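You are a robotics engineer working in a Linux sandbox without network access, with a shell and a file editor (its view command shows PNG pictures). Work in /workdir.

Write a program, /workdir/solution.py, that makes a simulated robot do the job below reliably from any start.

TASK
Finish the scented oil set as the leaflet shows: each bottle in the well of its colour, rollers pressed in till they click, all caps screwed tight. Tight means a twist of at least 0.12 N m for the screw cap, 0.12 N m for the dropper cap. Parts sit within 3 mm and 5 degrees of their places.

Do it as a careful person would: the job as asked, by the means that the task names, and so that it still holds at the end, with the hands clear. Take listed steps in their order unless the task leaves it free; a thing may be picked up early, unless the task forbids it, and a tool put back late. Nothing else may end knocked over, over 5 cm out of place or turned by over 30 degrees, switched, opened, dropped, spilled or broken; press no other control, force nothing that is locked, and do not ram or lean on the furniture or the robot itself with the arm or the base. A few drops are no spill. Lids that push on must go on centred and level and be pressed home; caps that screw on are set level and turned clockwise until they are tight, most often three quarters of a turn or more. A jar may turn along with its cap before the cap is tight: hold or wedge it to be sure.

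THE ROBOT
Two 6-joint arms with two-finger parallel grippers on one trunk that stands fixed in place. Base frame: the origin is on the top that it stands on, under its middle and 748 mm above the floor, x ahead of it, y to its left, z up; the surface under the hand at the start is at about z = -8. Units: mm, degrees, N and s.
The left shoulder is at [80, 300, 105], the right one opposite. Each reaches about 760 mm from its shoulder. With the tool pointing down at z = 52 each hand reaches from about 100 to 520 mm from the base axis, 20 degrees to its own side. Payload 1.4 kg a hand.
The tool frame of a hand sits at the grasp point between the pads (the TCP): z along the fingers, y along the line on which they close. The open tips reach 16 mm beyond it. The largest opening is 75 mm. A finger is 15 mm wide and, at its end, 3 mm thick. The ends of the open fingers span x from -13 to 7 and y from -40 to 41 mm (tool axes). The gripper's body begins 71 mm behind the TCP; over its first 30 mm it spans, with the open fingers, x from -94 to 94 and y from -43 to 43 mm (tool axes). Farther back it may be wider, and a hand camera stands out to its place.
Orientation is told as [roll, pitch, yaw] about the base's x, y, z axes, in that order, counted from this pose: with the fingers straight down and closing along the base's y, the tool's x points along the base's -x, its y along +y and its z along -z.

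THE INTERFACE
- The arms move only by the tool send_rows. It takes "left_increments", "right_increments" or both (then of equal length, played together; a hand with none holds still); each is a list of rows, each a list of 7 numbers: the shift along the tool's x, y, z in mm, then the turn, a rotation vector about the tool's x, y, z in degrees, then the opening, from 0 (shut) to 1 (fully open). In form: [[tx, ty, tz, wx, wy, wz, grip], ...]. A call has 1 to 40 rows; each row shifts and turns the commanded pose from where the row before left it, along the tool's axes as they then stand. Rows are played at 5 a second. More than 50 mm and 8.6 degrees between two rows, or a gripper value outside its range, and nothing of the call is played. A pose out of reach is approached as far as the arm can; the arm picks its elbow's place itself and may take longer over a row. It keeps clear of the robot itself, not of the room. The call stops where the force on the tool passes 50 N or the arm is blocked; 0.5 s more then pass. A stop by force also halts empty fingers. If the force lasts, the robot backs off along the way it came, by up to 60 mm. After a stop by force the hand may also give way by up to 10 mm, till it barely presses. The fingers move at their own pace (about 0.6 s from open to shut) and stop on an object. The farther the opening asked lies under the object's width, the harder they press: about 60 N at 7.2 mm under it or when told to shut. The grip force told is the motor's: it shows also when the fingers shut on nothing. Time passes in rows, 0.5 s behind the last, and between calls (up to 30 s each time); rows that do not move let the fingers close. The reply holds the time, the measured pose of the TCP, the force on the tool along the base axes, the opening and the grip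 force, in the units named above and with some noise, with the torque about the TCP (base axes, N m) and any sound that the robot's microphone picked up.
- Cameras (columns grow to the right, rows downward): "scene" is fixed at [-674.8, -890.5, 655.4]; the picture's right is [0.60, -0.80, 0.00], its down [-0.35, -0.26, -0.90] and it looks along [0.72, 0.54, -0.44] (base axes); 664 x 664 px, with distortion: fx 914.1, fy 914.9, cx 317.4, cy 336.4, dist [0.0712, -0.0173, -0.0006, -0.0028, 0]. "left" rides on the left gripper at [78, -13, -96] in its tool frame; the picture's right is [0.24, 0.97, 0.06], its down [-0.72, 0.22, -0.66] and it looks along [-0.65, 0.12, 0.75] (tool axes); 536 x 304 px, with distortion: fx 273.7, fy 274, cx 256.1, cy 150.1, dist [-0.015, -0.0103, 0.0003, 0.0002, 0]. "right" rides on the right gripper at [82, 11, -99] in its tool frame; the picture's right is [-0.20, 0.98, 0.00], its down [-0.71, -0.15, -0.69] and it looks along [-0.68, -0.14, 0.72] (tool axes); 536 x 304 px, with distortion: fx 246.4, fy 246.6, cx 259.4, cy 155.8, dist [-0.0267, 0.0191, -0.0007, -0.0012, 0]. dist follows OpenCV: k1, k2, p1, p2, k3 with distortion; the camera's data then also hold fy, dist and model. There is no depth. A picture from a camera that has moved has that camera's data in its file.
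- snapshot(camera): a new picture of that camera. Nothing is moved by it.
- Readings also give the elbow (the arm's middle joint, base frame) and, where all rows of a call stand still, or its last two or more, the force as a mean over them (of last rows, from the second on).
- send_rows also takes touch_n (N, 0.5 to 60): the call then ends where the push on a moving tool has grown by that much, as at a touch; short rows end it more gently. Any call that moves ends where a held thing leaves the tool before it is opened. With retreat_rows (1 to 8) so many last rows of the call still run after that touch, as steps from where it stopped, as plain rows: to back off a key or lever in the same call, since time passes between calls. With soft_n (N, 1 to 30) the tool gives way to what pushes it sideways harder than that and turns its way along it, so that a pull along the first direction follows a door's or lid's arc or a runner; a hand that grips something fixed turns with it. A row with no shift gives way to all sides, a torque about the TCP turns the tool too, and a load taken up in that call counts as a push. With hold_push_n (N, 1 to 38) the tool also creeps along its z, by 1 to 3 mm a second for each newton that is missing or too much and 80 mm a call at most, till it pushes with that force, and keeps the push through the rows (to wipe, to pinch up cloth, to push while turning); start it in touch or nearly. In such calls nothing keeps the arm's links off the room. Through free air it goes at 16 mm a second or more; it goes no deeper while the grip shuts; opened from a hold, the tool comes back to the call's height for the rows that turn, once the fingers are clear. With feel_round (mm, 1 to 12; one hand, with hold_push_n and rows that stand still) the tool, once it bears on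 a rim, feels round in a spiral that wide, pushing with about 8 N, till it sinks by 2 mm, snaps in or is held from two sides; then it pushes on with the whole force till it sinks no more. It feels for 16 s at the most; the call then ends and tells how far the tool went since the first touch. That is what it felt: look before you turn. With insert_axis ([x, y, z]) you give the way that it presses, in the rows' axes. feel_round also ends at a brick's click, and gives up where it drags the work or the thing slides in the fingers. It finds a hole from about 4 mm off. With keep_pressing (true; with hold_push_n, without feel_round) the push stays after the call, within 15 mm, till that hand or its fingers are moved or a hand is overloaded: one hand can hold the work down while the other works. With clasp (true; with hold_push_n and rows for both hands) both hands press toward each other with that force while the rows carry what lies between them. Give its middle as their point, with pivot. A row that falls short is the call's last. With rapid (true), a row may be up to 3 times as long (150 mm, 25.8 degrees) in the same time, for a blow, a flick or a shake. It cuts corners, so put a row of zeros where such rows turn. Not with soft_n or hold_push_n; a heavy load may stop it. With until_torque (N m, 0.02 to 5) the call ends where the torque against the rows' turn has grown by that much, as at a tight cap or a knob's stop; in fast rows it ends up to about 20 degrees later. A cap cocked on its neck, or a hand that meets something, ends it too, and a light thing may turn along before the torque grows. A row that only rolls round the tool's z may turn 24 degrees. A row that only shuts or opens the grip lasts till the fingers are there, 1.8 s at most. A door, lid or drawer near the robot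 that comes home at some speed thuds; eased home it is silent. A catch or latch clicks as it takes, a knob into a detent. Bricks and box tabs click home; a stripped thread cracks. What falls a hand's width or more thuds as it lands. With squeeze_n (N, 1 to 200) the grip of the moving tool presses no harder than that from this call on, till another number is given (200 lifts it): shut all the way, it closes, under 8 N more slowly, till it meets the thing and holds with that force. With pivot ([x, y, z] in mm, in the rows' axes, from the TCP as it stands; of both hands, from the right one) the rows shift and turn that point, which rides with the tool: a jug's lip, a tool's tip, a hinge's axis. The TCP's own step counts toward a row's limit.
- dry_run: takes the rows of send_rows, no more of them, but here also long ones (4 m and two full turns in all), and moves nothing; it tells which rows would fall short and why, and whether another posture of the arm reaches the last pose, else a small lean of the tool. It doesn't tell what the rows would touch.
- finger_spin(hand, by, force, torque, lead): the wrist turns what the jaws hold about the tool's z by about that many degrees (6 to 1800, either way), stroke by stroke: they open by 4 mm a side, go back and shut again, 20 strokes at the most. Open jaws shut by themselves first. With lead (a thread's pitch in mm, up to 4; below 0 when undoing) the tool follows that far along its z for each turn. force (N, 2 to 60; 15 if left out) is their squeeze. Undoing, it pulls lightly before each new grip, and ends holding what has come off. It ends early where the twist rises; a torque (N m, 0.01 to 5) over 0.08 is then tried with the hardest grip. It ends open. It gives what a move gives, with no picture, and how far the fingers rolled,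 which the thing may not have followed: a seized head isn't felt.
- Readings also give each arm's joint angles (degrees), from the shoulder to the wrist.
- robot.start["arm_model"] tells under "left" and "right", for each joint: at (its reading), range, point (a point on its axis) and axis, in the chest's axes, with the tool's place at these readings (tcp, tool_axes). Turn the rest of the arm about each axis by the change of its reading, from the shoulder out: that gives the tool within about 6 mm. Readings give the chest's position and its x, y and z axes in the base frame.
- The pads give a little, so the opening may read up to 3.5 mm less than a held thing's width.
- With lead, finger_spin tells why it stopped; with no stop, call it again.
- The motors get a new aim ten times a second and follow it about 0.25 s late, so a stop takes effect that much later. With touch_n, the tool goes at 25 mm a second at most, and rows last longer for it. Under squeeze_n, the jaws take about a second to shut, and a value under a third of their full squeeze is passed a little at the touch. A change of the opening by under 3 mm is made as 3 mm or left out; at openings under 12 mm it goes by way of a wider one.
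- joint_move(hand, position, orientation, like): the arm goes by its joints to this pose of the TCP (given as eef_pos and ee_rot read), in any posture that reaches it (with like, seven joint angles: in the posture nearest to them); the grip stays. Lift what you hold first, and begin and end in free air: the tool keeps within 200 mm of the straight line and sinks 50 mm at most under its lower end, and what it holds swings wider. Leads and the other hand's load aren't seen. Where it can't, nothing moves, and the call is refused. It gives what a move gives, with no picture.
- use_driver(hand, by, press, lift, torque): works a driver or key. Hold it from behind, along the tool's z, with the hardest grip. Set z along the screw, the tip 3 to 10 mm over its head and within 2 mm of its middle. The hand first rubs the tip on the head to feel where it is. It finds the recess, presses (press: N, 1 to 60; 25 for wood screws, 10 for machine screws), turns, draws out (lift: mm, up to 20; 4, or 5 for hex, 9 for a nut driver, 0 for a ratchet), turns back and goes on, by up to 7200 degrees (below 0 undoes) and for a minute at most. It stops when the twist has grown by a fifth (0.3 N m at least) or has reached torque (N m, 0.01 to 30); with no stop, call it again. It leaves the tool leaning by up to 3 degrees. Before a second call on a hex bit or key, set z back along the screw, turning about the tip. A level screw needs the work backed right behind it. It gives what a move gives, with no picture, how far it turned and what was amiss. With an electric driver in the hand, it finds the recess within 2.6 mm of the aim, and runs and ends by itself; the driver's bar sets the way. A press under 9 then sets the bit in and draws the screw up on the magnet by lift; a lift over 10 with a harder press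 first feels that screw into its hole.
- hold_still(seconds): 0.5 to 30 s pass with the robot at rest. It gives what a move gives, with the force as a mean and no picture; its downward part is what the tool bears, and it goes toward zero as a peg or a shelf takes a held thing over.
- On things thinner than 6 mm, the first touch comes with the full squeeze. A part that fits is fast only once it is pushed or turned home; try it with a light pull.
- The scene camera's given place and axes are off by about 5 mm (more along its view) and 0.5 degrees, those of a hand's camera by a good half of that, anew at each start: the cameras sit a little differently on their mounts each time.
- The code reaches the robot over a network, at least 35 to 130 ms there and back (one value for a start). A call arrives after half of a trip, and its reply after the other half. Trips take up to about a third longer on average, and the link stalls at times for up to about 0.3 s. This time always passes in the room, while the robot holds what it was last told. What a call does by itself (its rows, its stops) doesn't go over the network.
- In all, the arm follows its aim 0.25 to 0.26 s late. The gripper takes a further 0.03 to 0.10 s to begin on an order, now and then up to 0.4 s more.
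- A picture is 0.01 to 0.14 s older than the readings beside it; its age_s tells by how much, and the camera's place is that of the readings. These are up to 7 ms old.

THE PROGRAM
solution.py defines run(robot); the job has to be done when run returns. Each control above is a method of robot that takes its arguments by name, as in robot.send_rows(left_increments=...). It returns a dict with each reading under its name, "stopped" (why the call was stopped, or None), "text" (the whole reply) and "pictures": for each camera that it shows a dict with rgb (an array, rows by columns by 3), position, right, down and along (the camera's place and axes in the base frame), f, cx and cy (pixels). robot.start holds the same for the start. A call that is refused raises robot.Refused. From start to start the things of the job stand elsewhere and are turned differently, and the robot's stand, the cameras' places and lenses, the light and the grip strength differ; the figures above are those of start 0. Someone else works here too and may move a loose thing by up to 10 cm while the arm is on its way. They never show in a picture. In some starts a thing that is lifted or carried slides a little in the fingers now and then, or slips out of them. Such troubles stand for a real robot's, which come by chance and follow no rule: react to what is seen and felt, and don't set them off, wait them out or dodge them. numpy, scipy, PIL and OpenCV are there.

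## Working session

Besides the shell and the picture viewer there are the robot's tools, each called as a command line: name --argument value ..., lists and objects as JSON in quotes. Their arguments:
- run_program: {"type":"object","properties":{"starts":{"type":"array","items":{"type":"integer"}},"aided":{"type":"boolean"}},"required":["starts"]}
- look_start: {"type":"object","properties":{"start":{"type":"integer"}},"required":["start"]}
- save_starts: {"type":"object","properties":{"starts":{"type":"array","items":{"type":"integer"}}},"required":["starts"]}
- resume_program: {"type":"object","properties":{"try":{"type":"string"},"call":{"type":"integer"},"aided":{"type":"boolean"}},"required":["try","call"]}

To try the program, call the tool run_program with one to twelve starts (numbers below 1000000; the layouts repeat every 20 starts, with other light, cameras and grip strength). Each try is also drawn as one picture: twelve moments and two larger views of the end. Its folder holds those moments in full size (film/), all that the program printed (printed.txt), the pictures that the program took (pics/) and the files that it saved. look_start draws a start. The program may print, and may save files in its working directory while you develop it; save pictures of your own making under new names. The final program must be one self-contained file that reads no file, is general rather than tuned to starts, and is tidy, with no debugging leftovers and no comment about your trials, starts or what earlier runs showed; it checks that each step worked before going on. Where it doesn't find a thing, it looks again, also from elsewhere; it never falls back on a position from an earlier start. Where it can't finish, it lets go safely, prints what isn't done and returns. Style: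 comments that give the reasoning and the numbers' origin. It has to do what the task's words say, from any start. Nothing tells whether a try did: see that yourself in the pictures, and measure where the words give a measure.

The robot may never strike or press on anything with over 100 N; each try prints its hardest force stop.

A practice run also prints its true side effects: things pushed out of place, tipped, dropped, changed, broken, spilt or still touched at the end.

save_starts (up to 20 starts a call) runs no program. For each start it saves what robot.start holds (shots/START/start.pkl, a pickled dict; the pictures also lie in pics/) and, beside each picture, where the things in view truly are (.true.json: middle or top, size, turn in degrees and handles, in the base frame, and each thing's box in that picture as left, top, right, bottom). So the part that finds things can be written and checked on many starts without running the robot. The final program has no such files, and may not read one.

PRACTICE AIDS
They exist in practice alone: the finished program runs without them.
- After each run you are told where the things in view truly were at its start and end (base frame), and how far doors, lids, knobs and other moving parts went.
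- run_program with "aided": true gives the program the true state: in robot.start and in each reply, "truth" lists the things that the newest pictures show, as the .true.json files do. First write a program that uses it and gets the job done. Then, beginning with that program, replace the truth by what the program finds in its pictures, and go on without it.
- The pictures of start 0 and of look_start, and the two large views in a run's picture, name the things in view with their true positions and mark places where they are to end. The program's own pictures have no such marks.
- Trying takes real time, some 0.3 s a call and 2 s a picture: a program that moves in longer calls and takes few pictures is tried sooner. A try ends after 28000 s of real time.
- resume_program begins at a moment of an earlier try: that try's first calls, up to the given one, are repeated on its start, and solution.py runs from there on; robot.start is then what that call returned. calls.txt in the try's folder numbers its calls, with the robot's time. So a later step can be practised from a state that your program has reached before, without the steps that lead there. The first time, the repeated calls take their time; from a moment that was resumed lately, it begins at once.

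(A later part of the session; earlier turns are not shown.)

View /workdir/tmp/a.png

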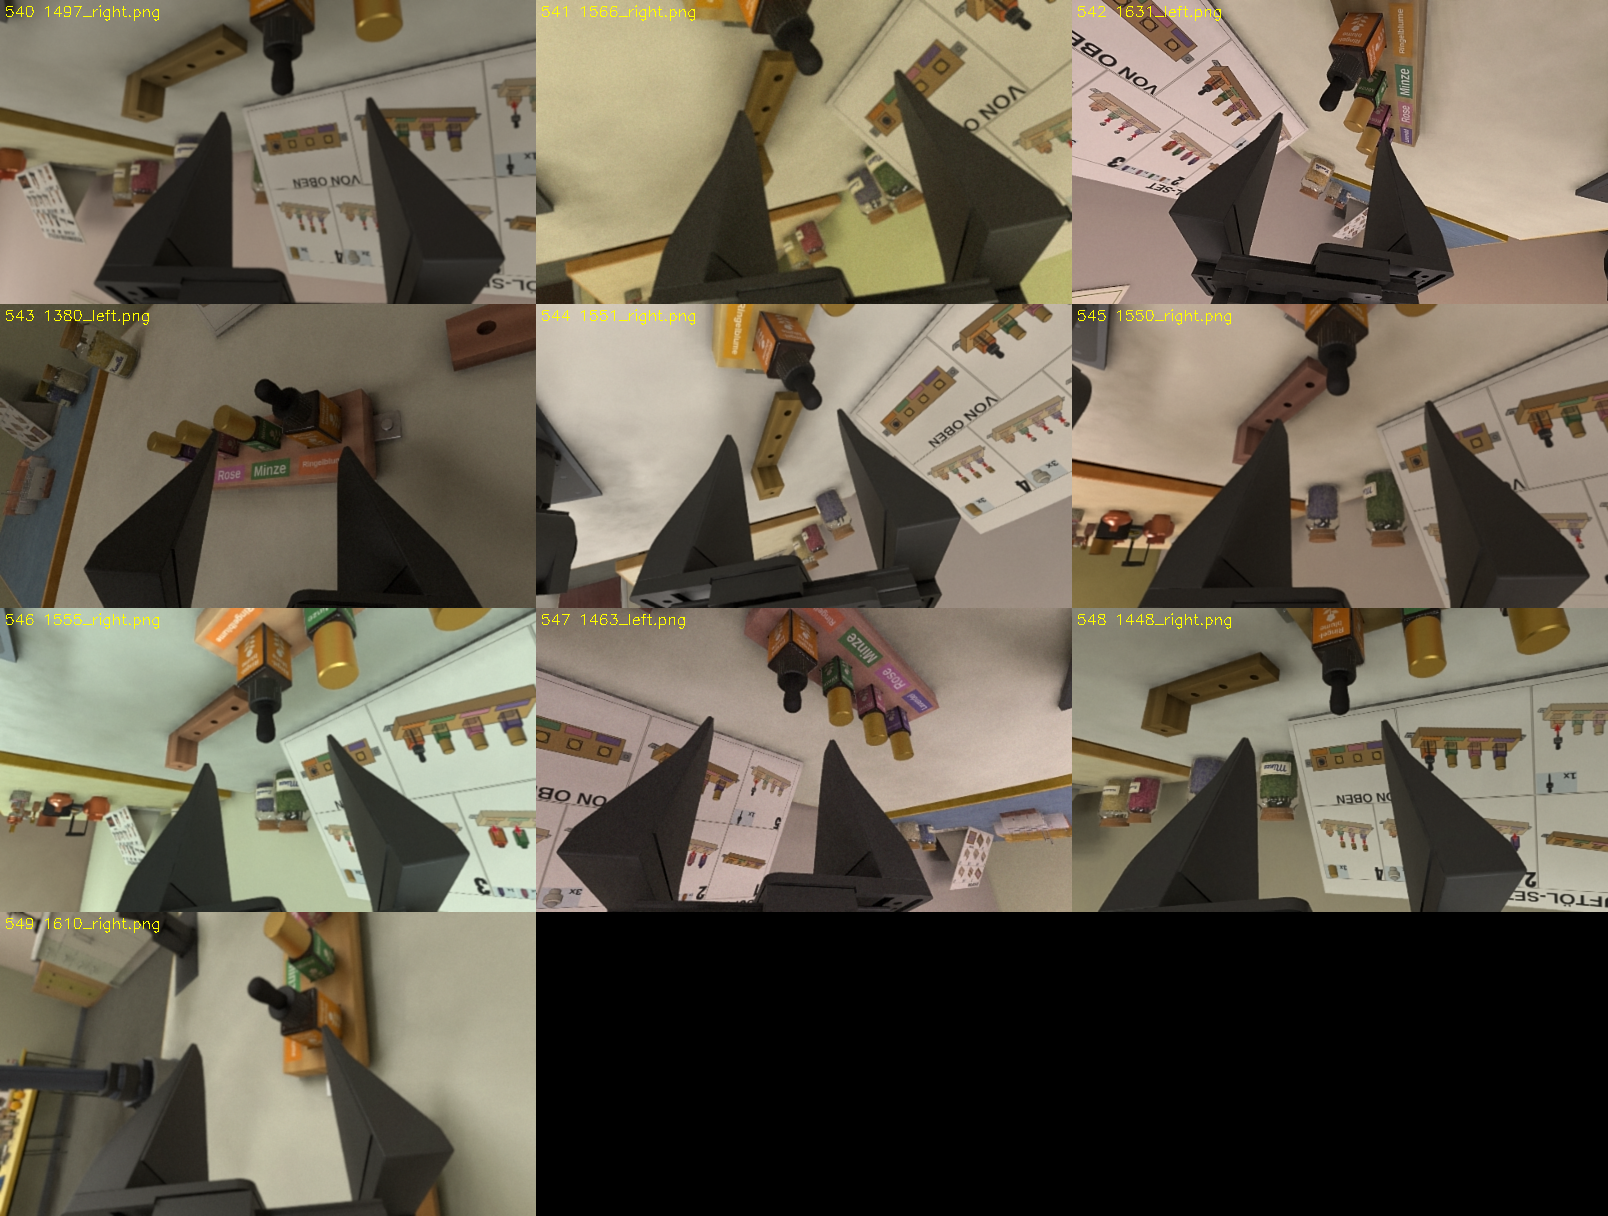

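```bash
cd /workdir; cmp solution.py runs/064_start540/solution.py && cmp solution.py runs/063_start532/solution.py && echo same; grep -nE "open\(|pickle|truth|DEV|checkpoint|sys\.path|import os" solution.py | head; grep -niE "#.*(trial|earlier run|start [0-9])" solution.py | head; ls runs/064_start540/film; python3 - <<'E'
import cv2,glob
print(cv2.imread('/workdir/runs/064_start540/film.png').shape)
for f in sorted(glob.glob('/workdir/runs/064_start540/film/*'))[-4:]:
    im=cv2.imread(f);print(f,None if im is None else im.shape)
E
```

```text
same
718:# What lies between the motors' readings and the truth: (usual value, spread) of each term.
00_0s.png
01_49s.png
02_118s.png
03_232s.png
04_373s.png
05_569s.png
06_786s.png
07_1027s.png
08_1265s.png
09_1570s.png
10_1938s.png
11_2324s.png
(1000, 1280, 3)
/workdir/runs/064_start540/film/08_1265s.png (400, 640, 3)
/workdir/runs/064_start540/film/09_1570s.png (400, 640, 3)
/workdir/runs/064_start540/film/10_1938s.png (400, 640, 3)
/workdir/runs/064_start540/film/11_2324s.png (400, 640, 3)
```

View /workdir/runs/064_start548/film.png

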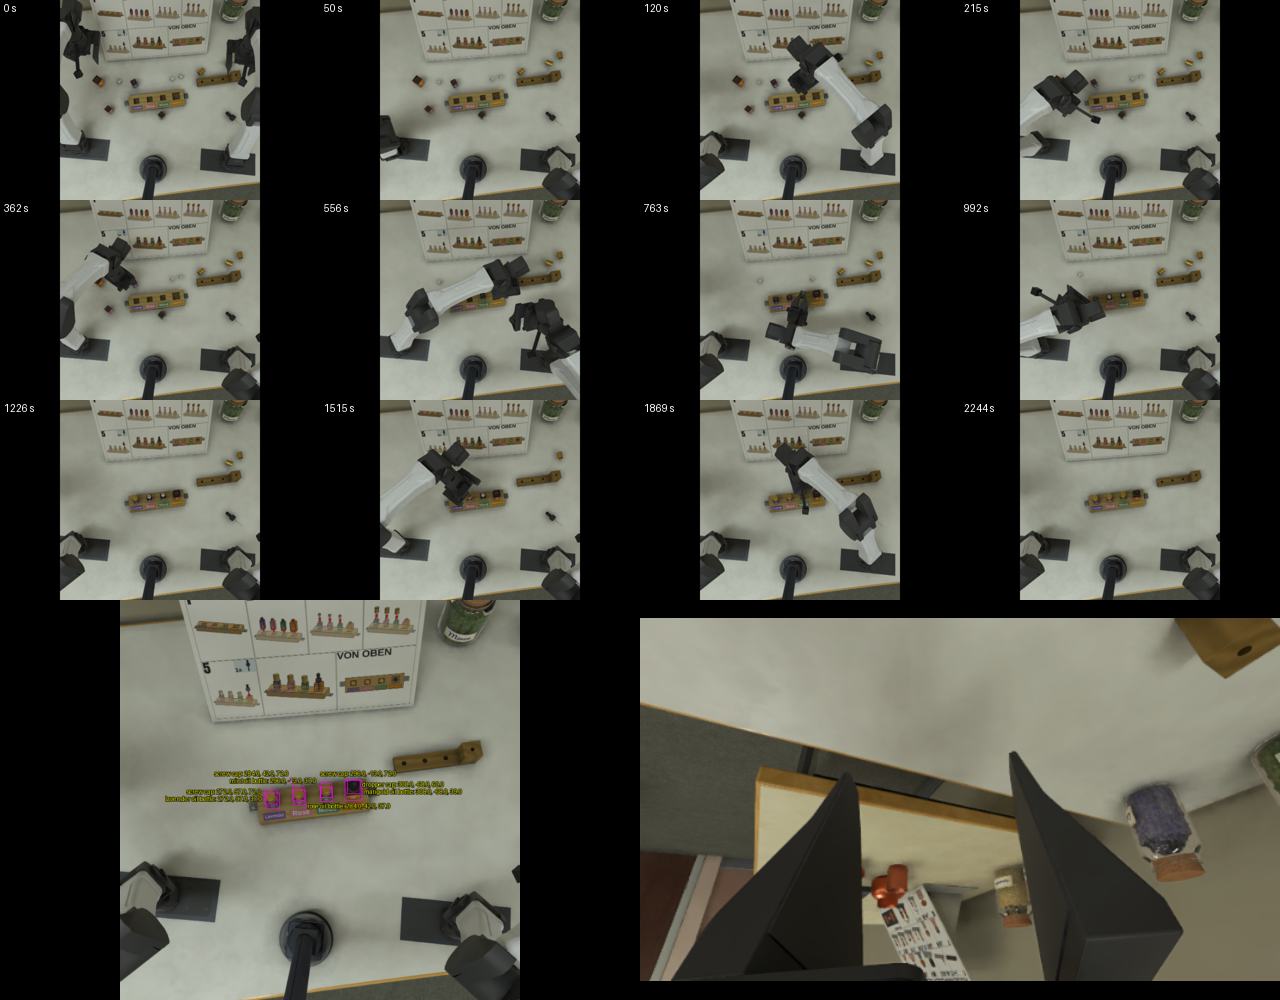

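View /workdir/runs/063_start532/film.png

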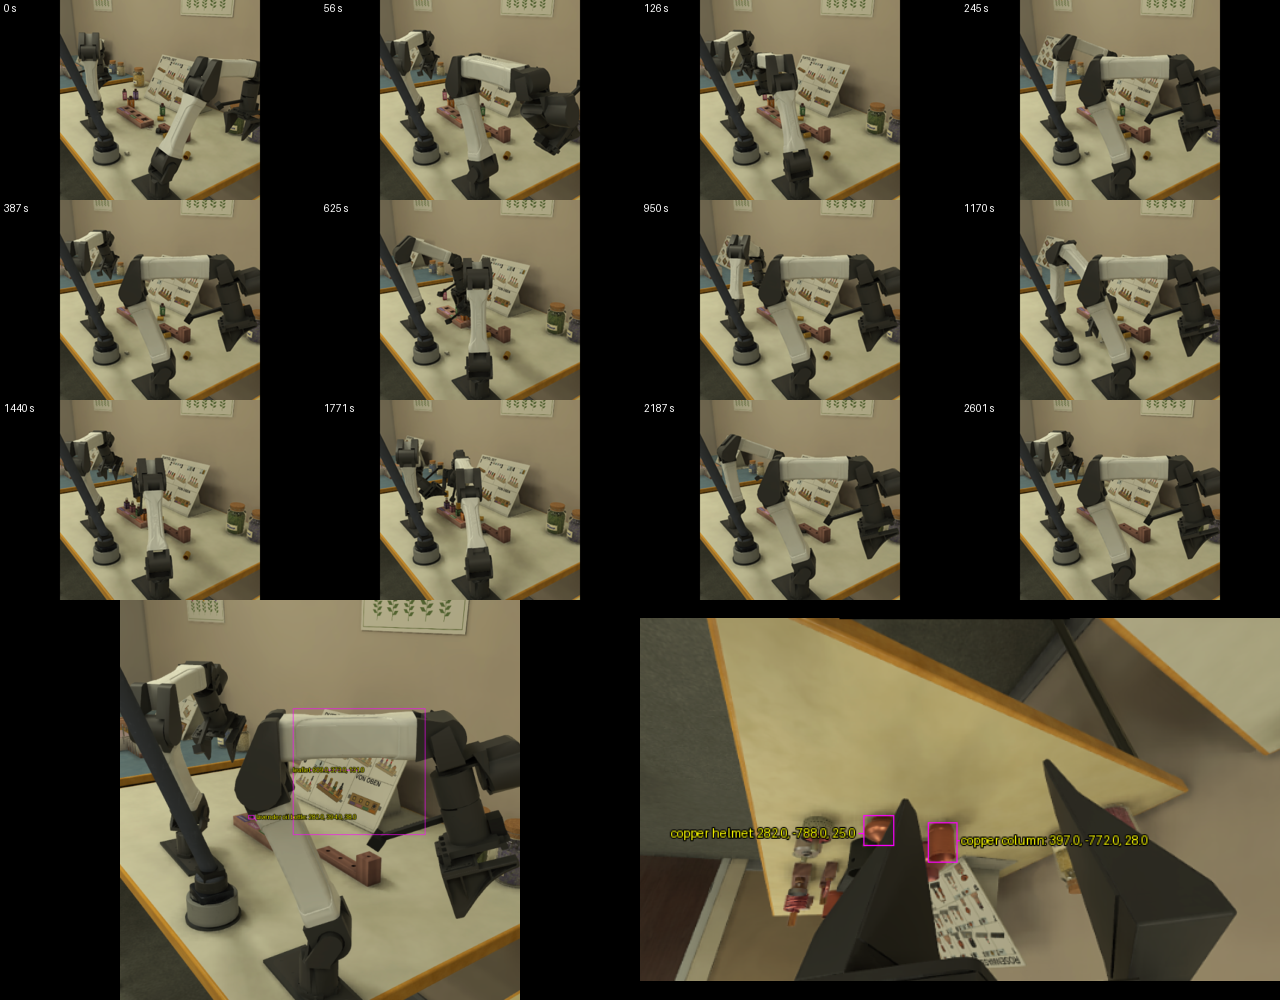

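```bash
cd /workdir && python3 - <<'E'
import cv2,glob,re,numpy as np
f=sorted(glob.glob('runs/063_start532/pics/*.png'),key=lambda f:int(re.findall(r'\d+',f.split('/')[-1])[0]))
ims=[cv2.resize(cv2.imread(f[-k]),(536,304)) for k in (1,2,5,6,7,8)]
cv2.imwrite('tmp/end532.png',np.vstack([np.hstack(ims[:3]),np.hstack(ims[3:])]))
E
```

```text
(no output)
```

View /workdir/tmp/end532.png

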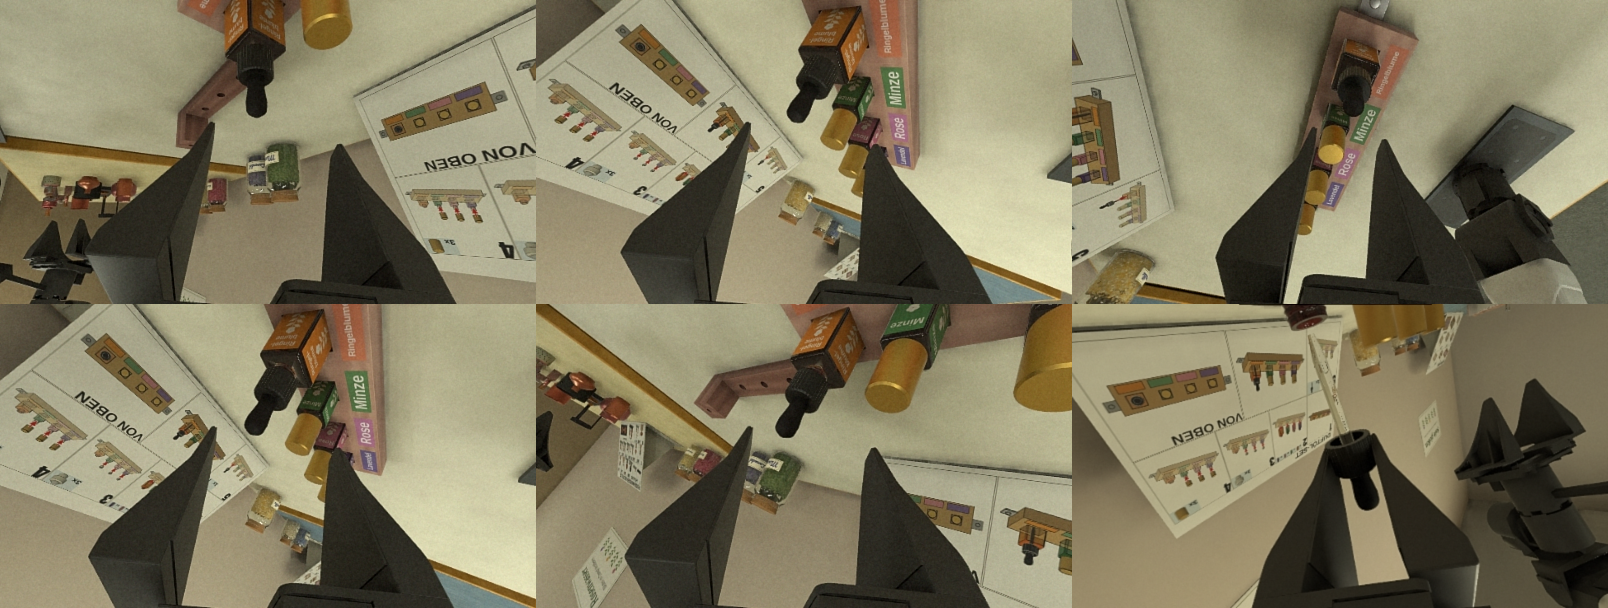

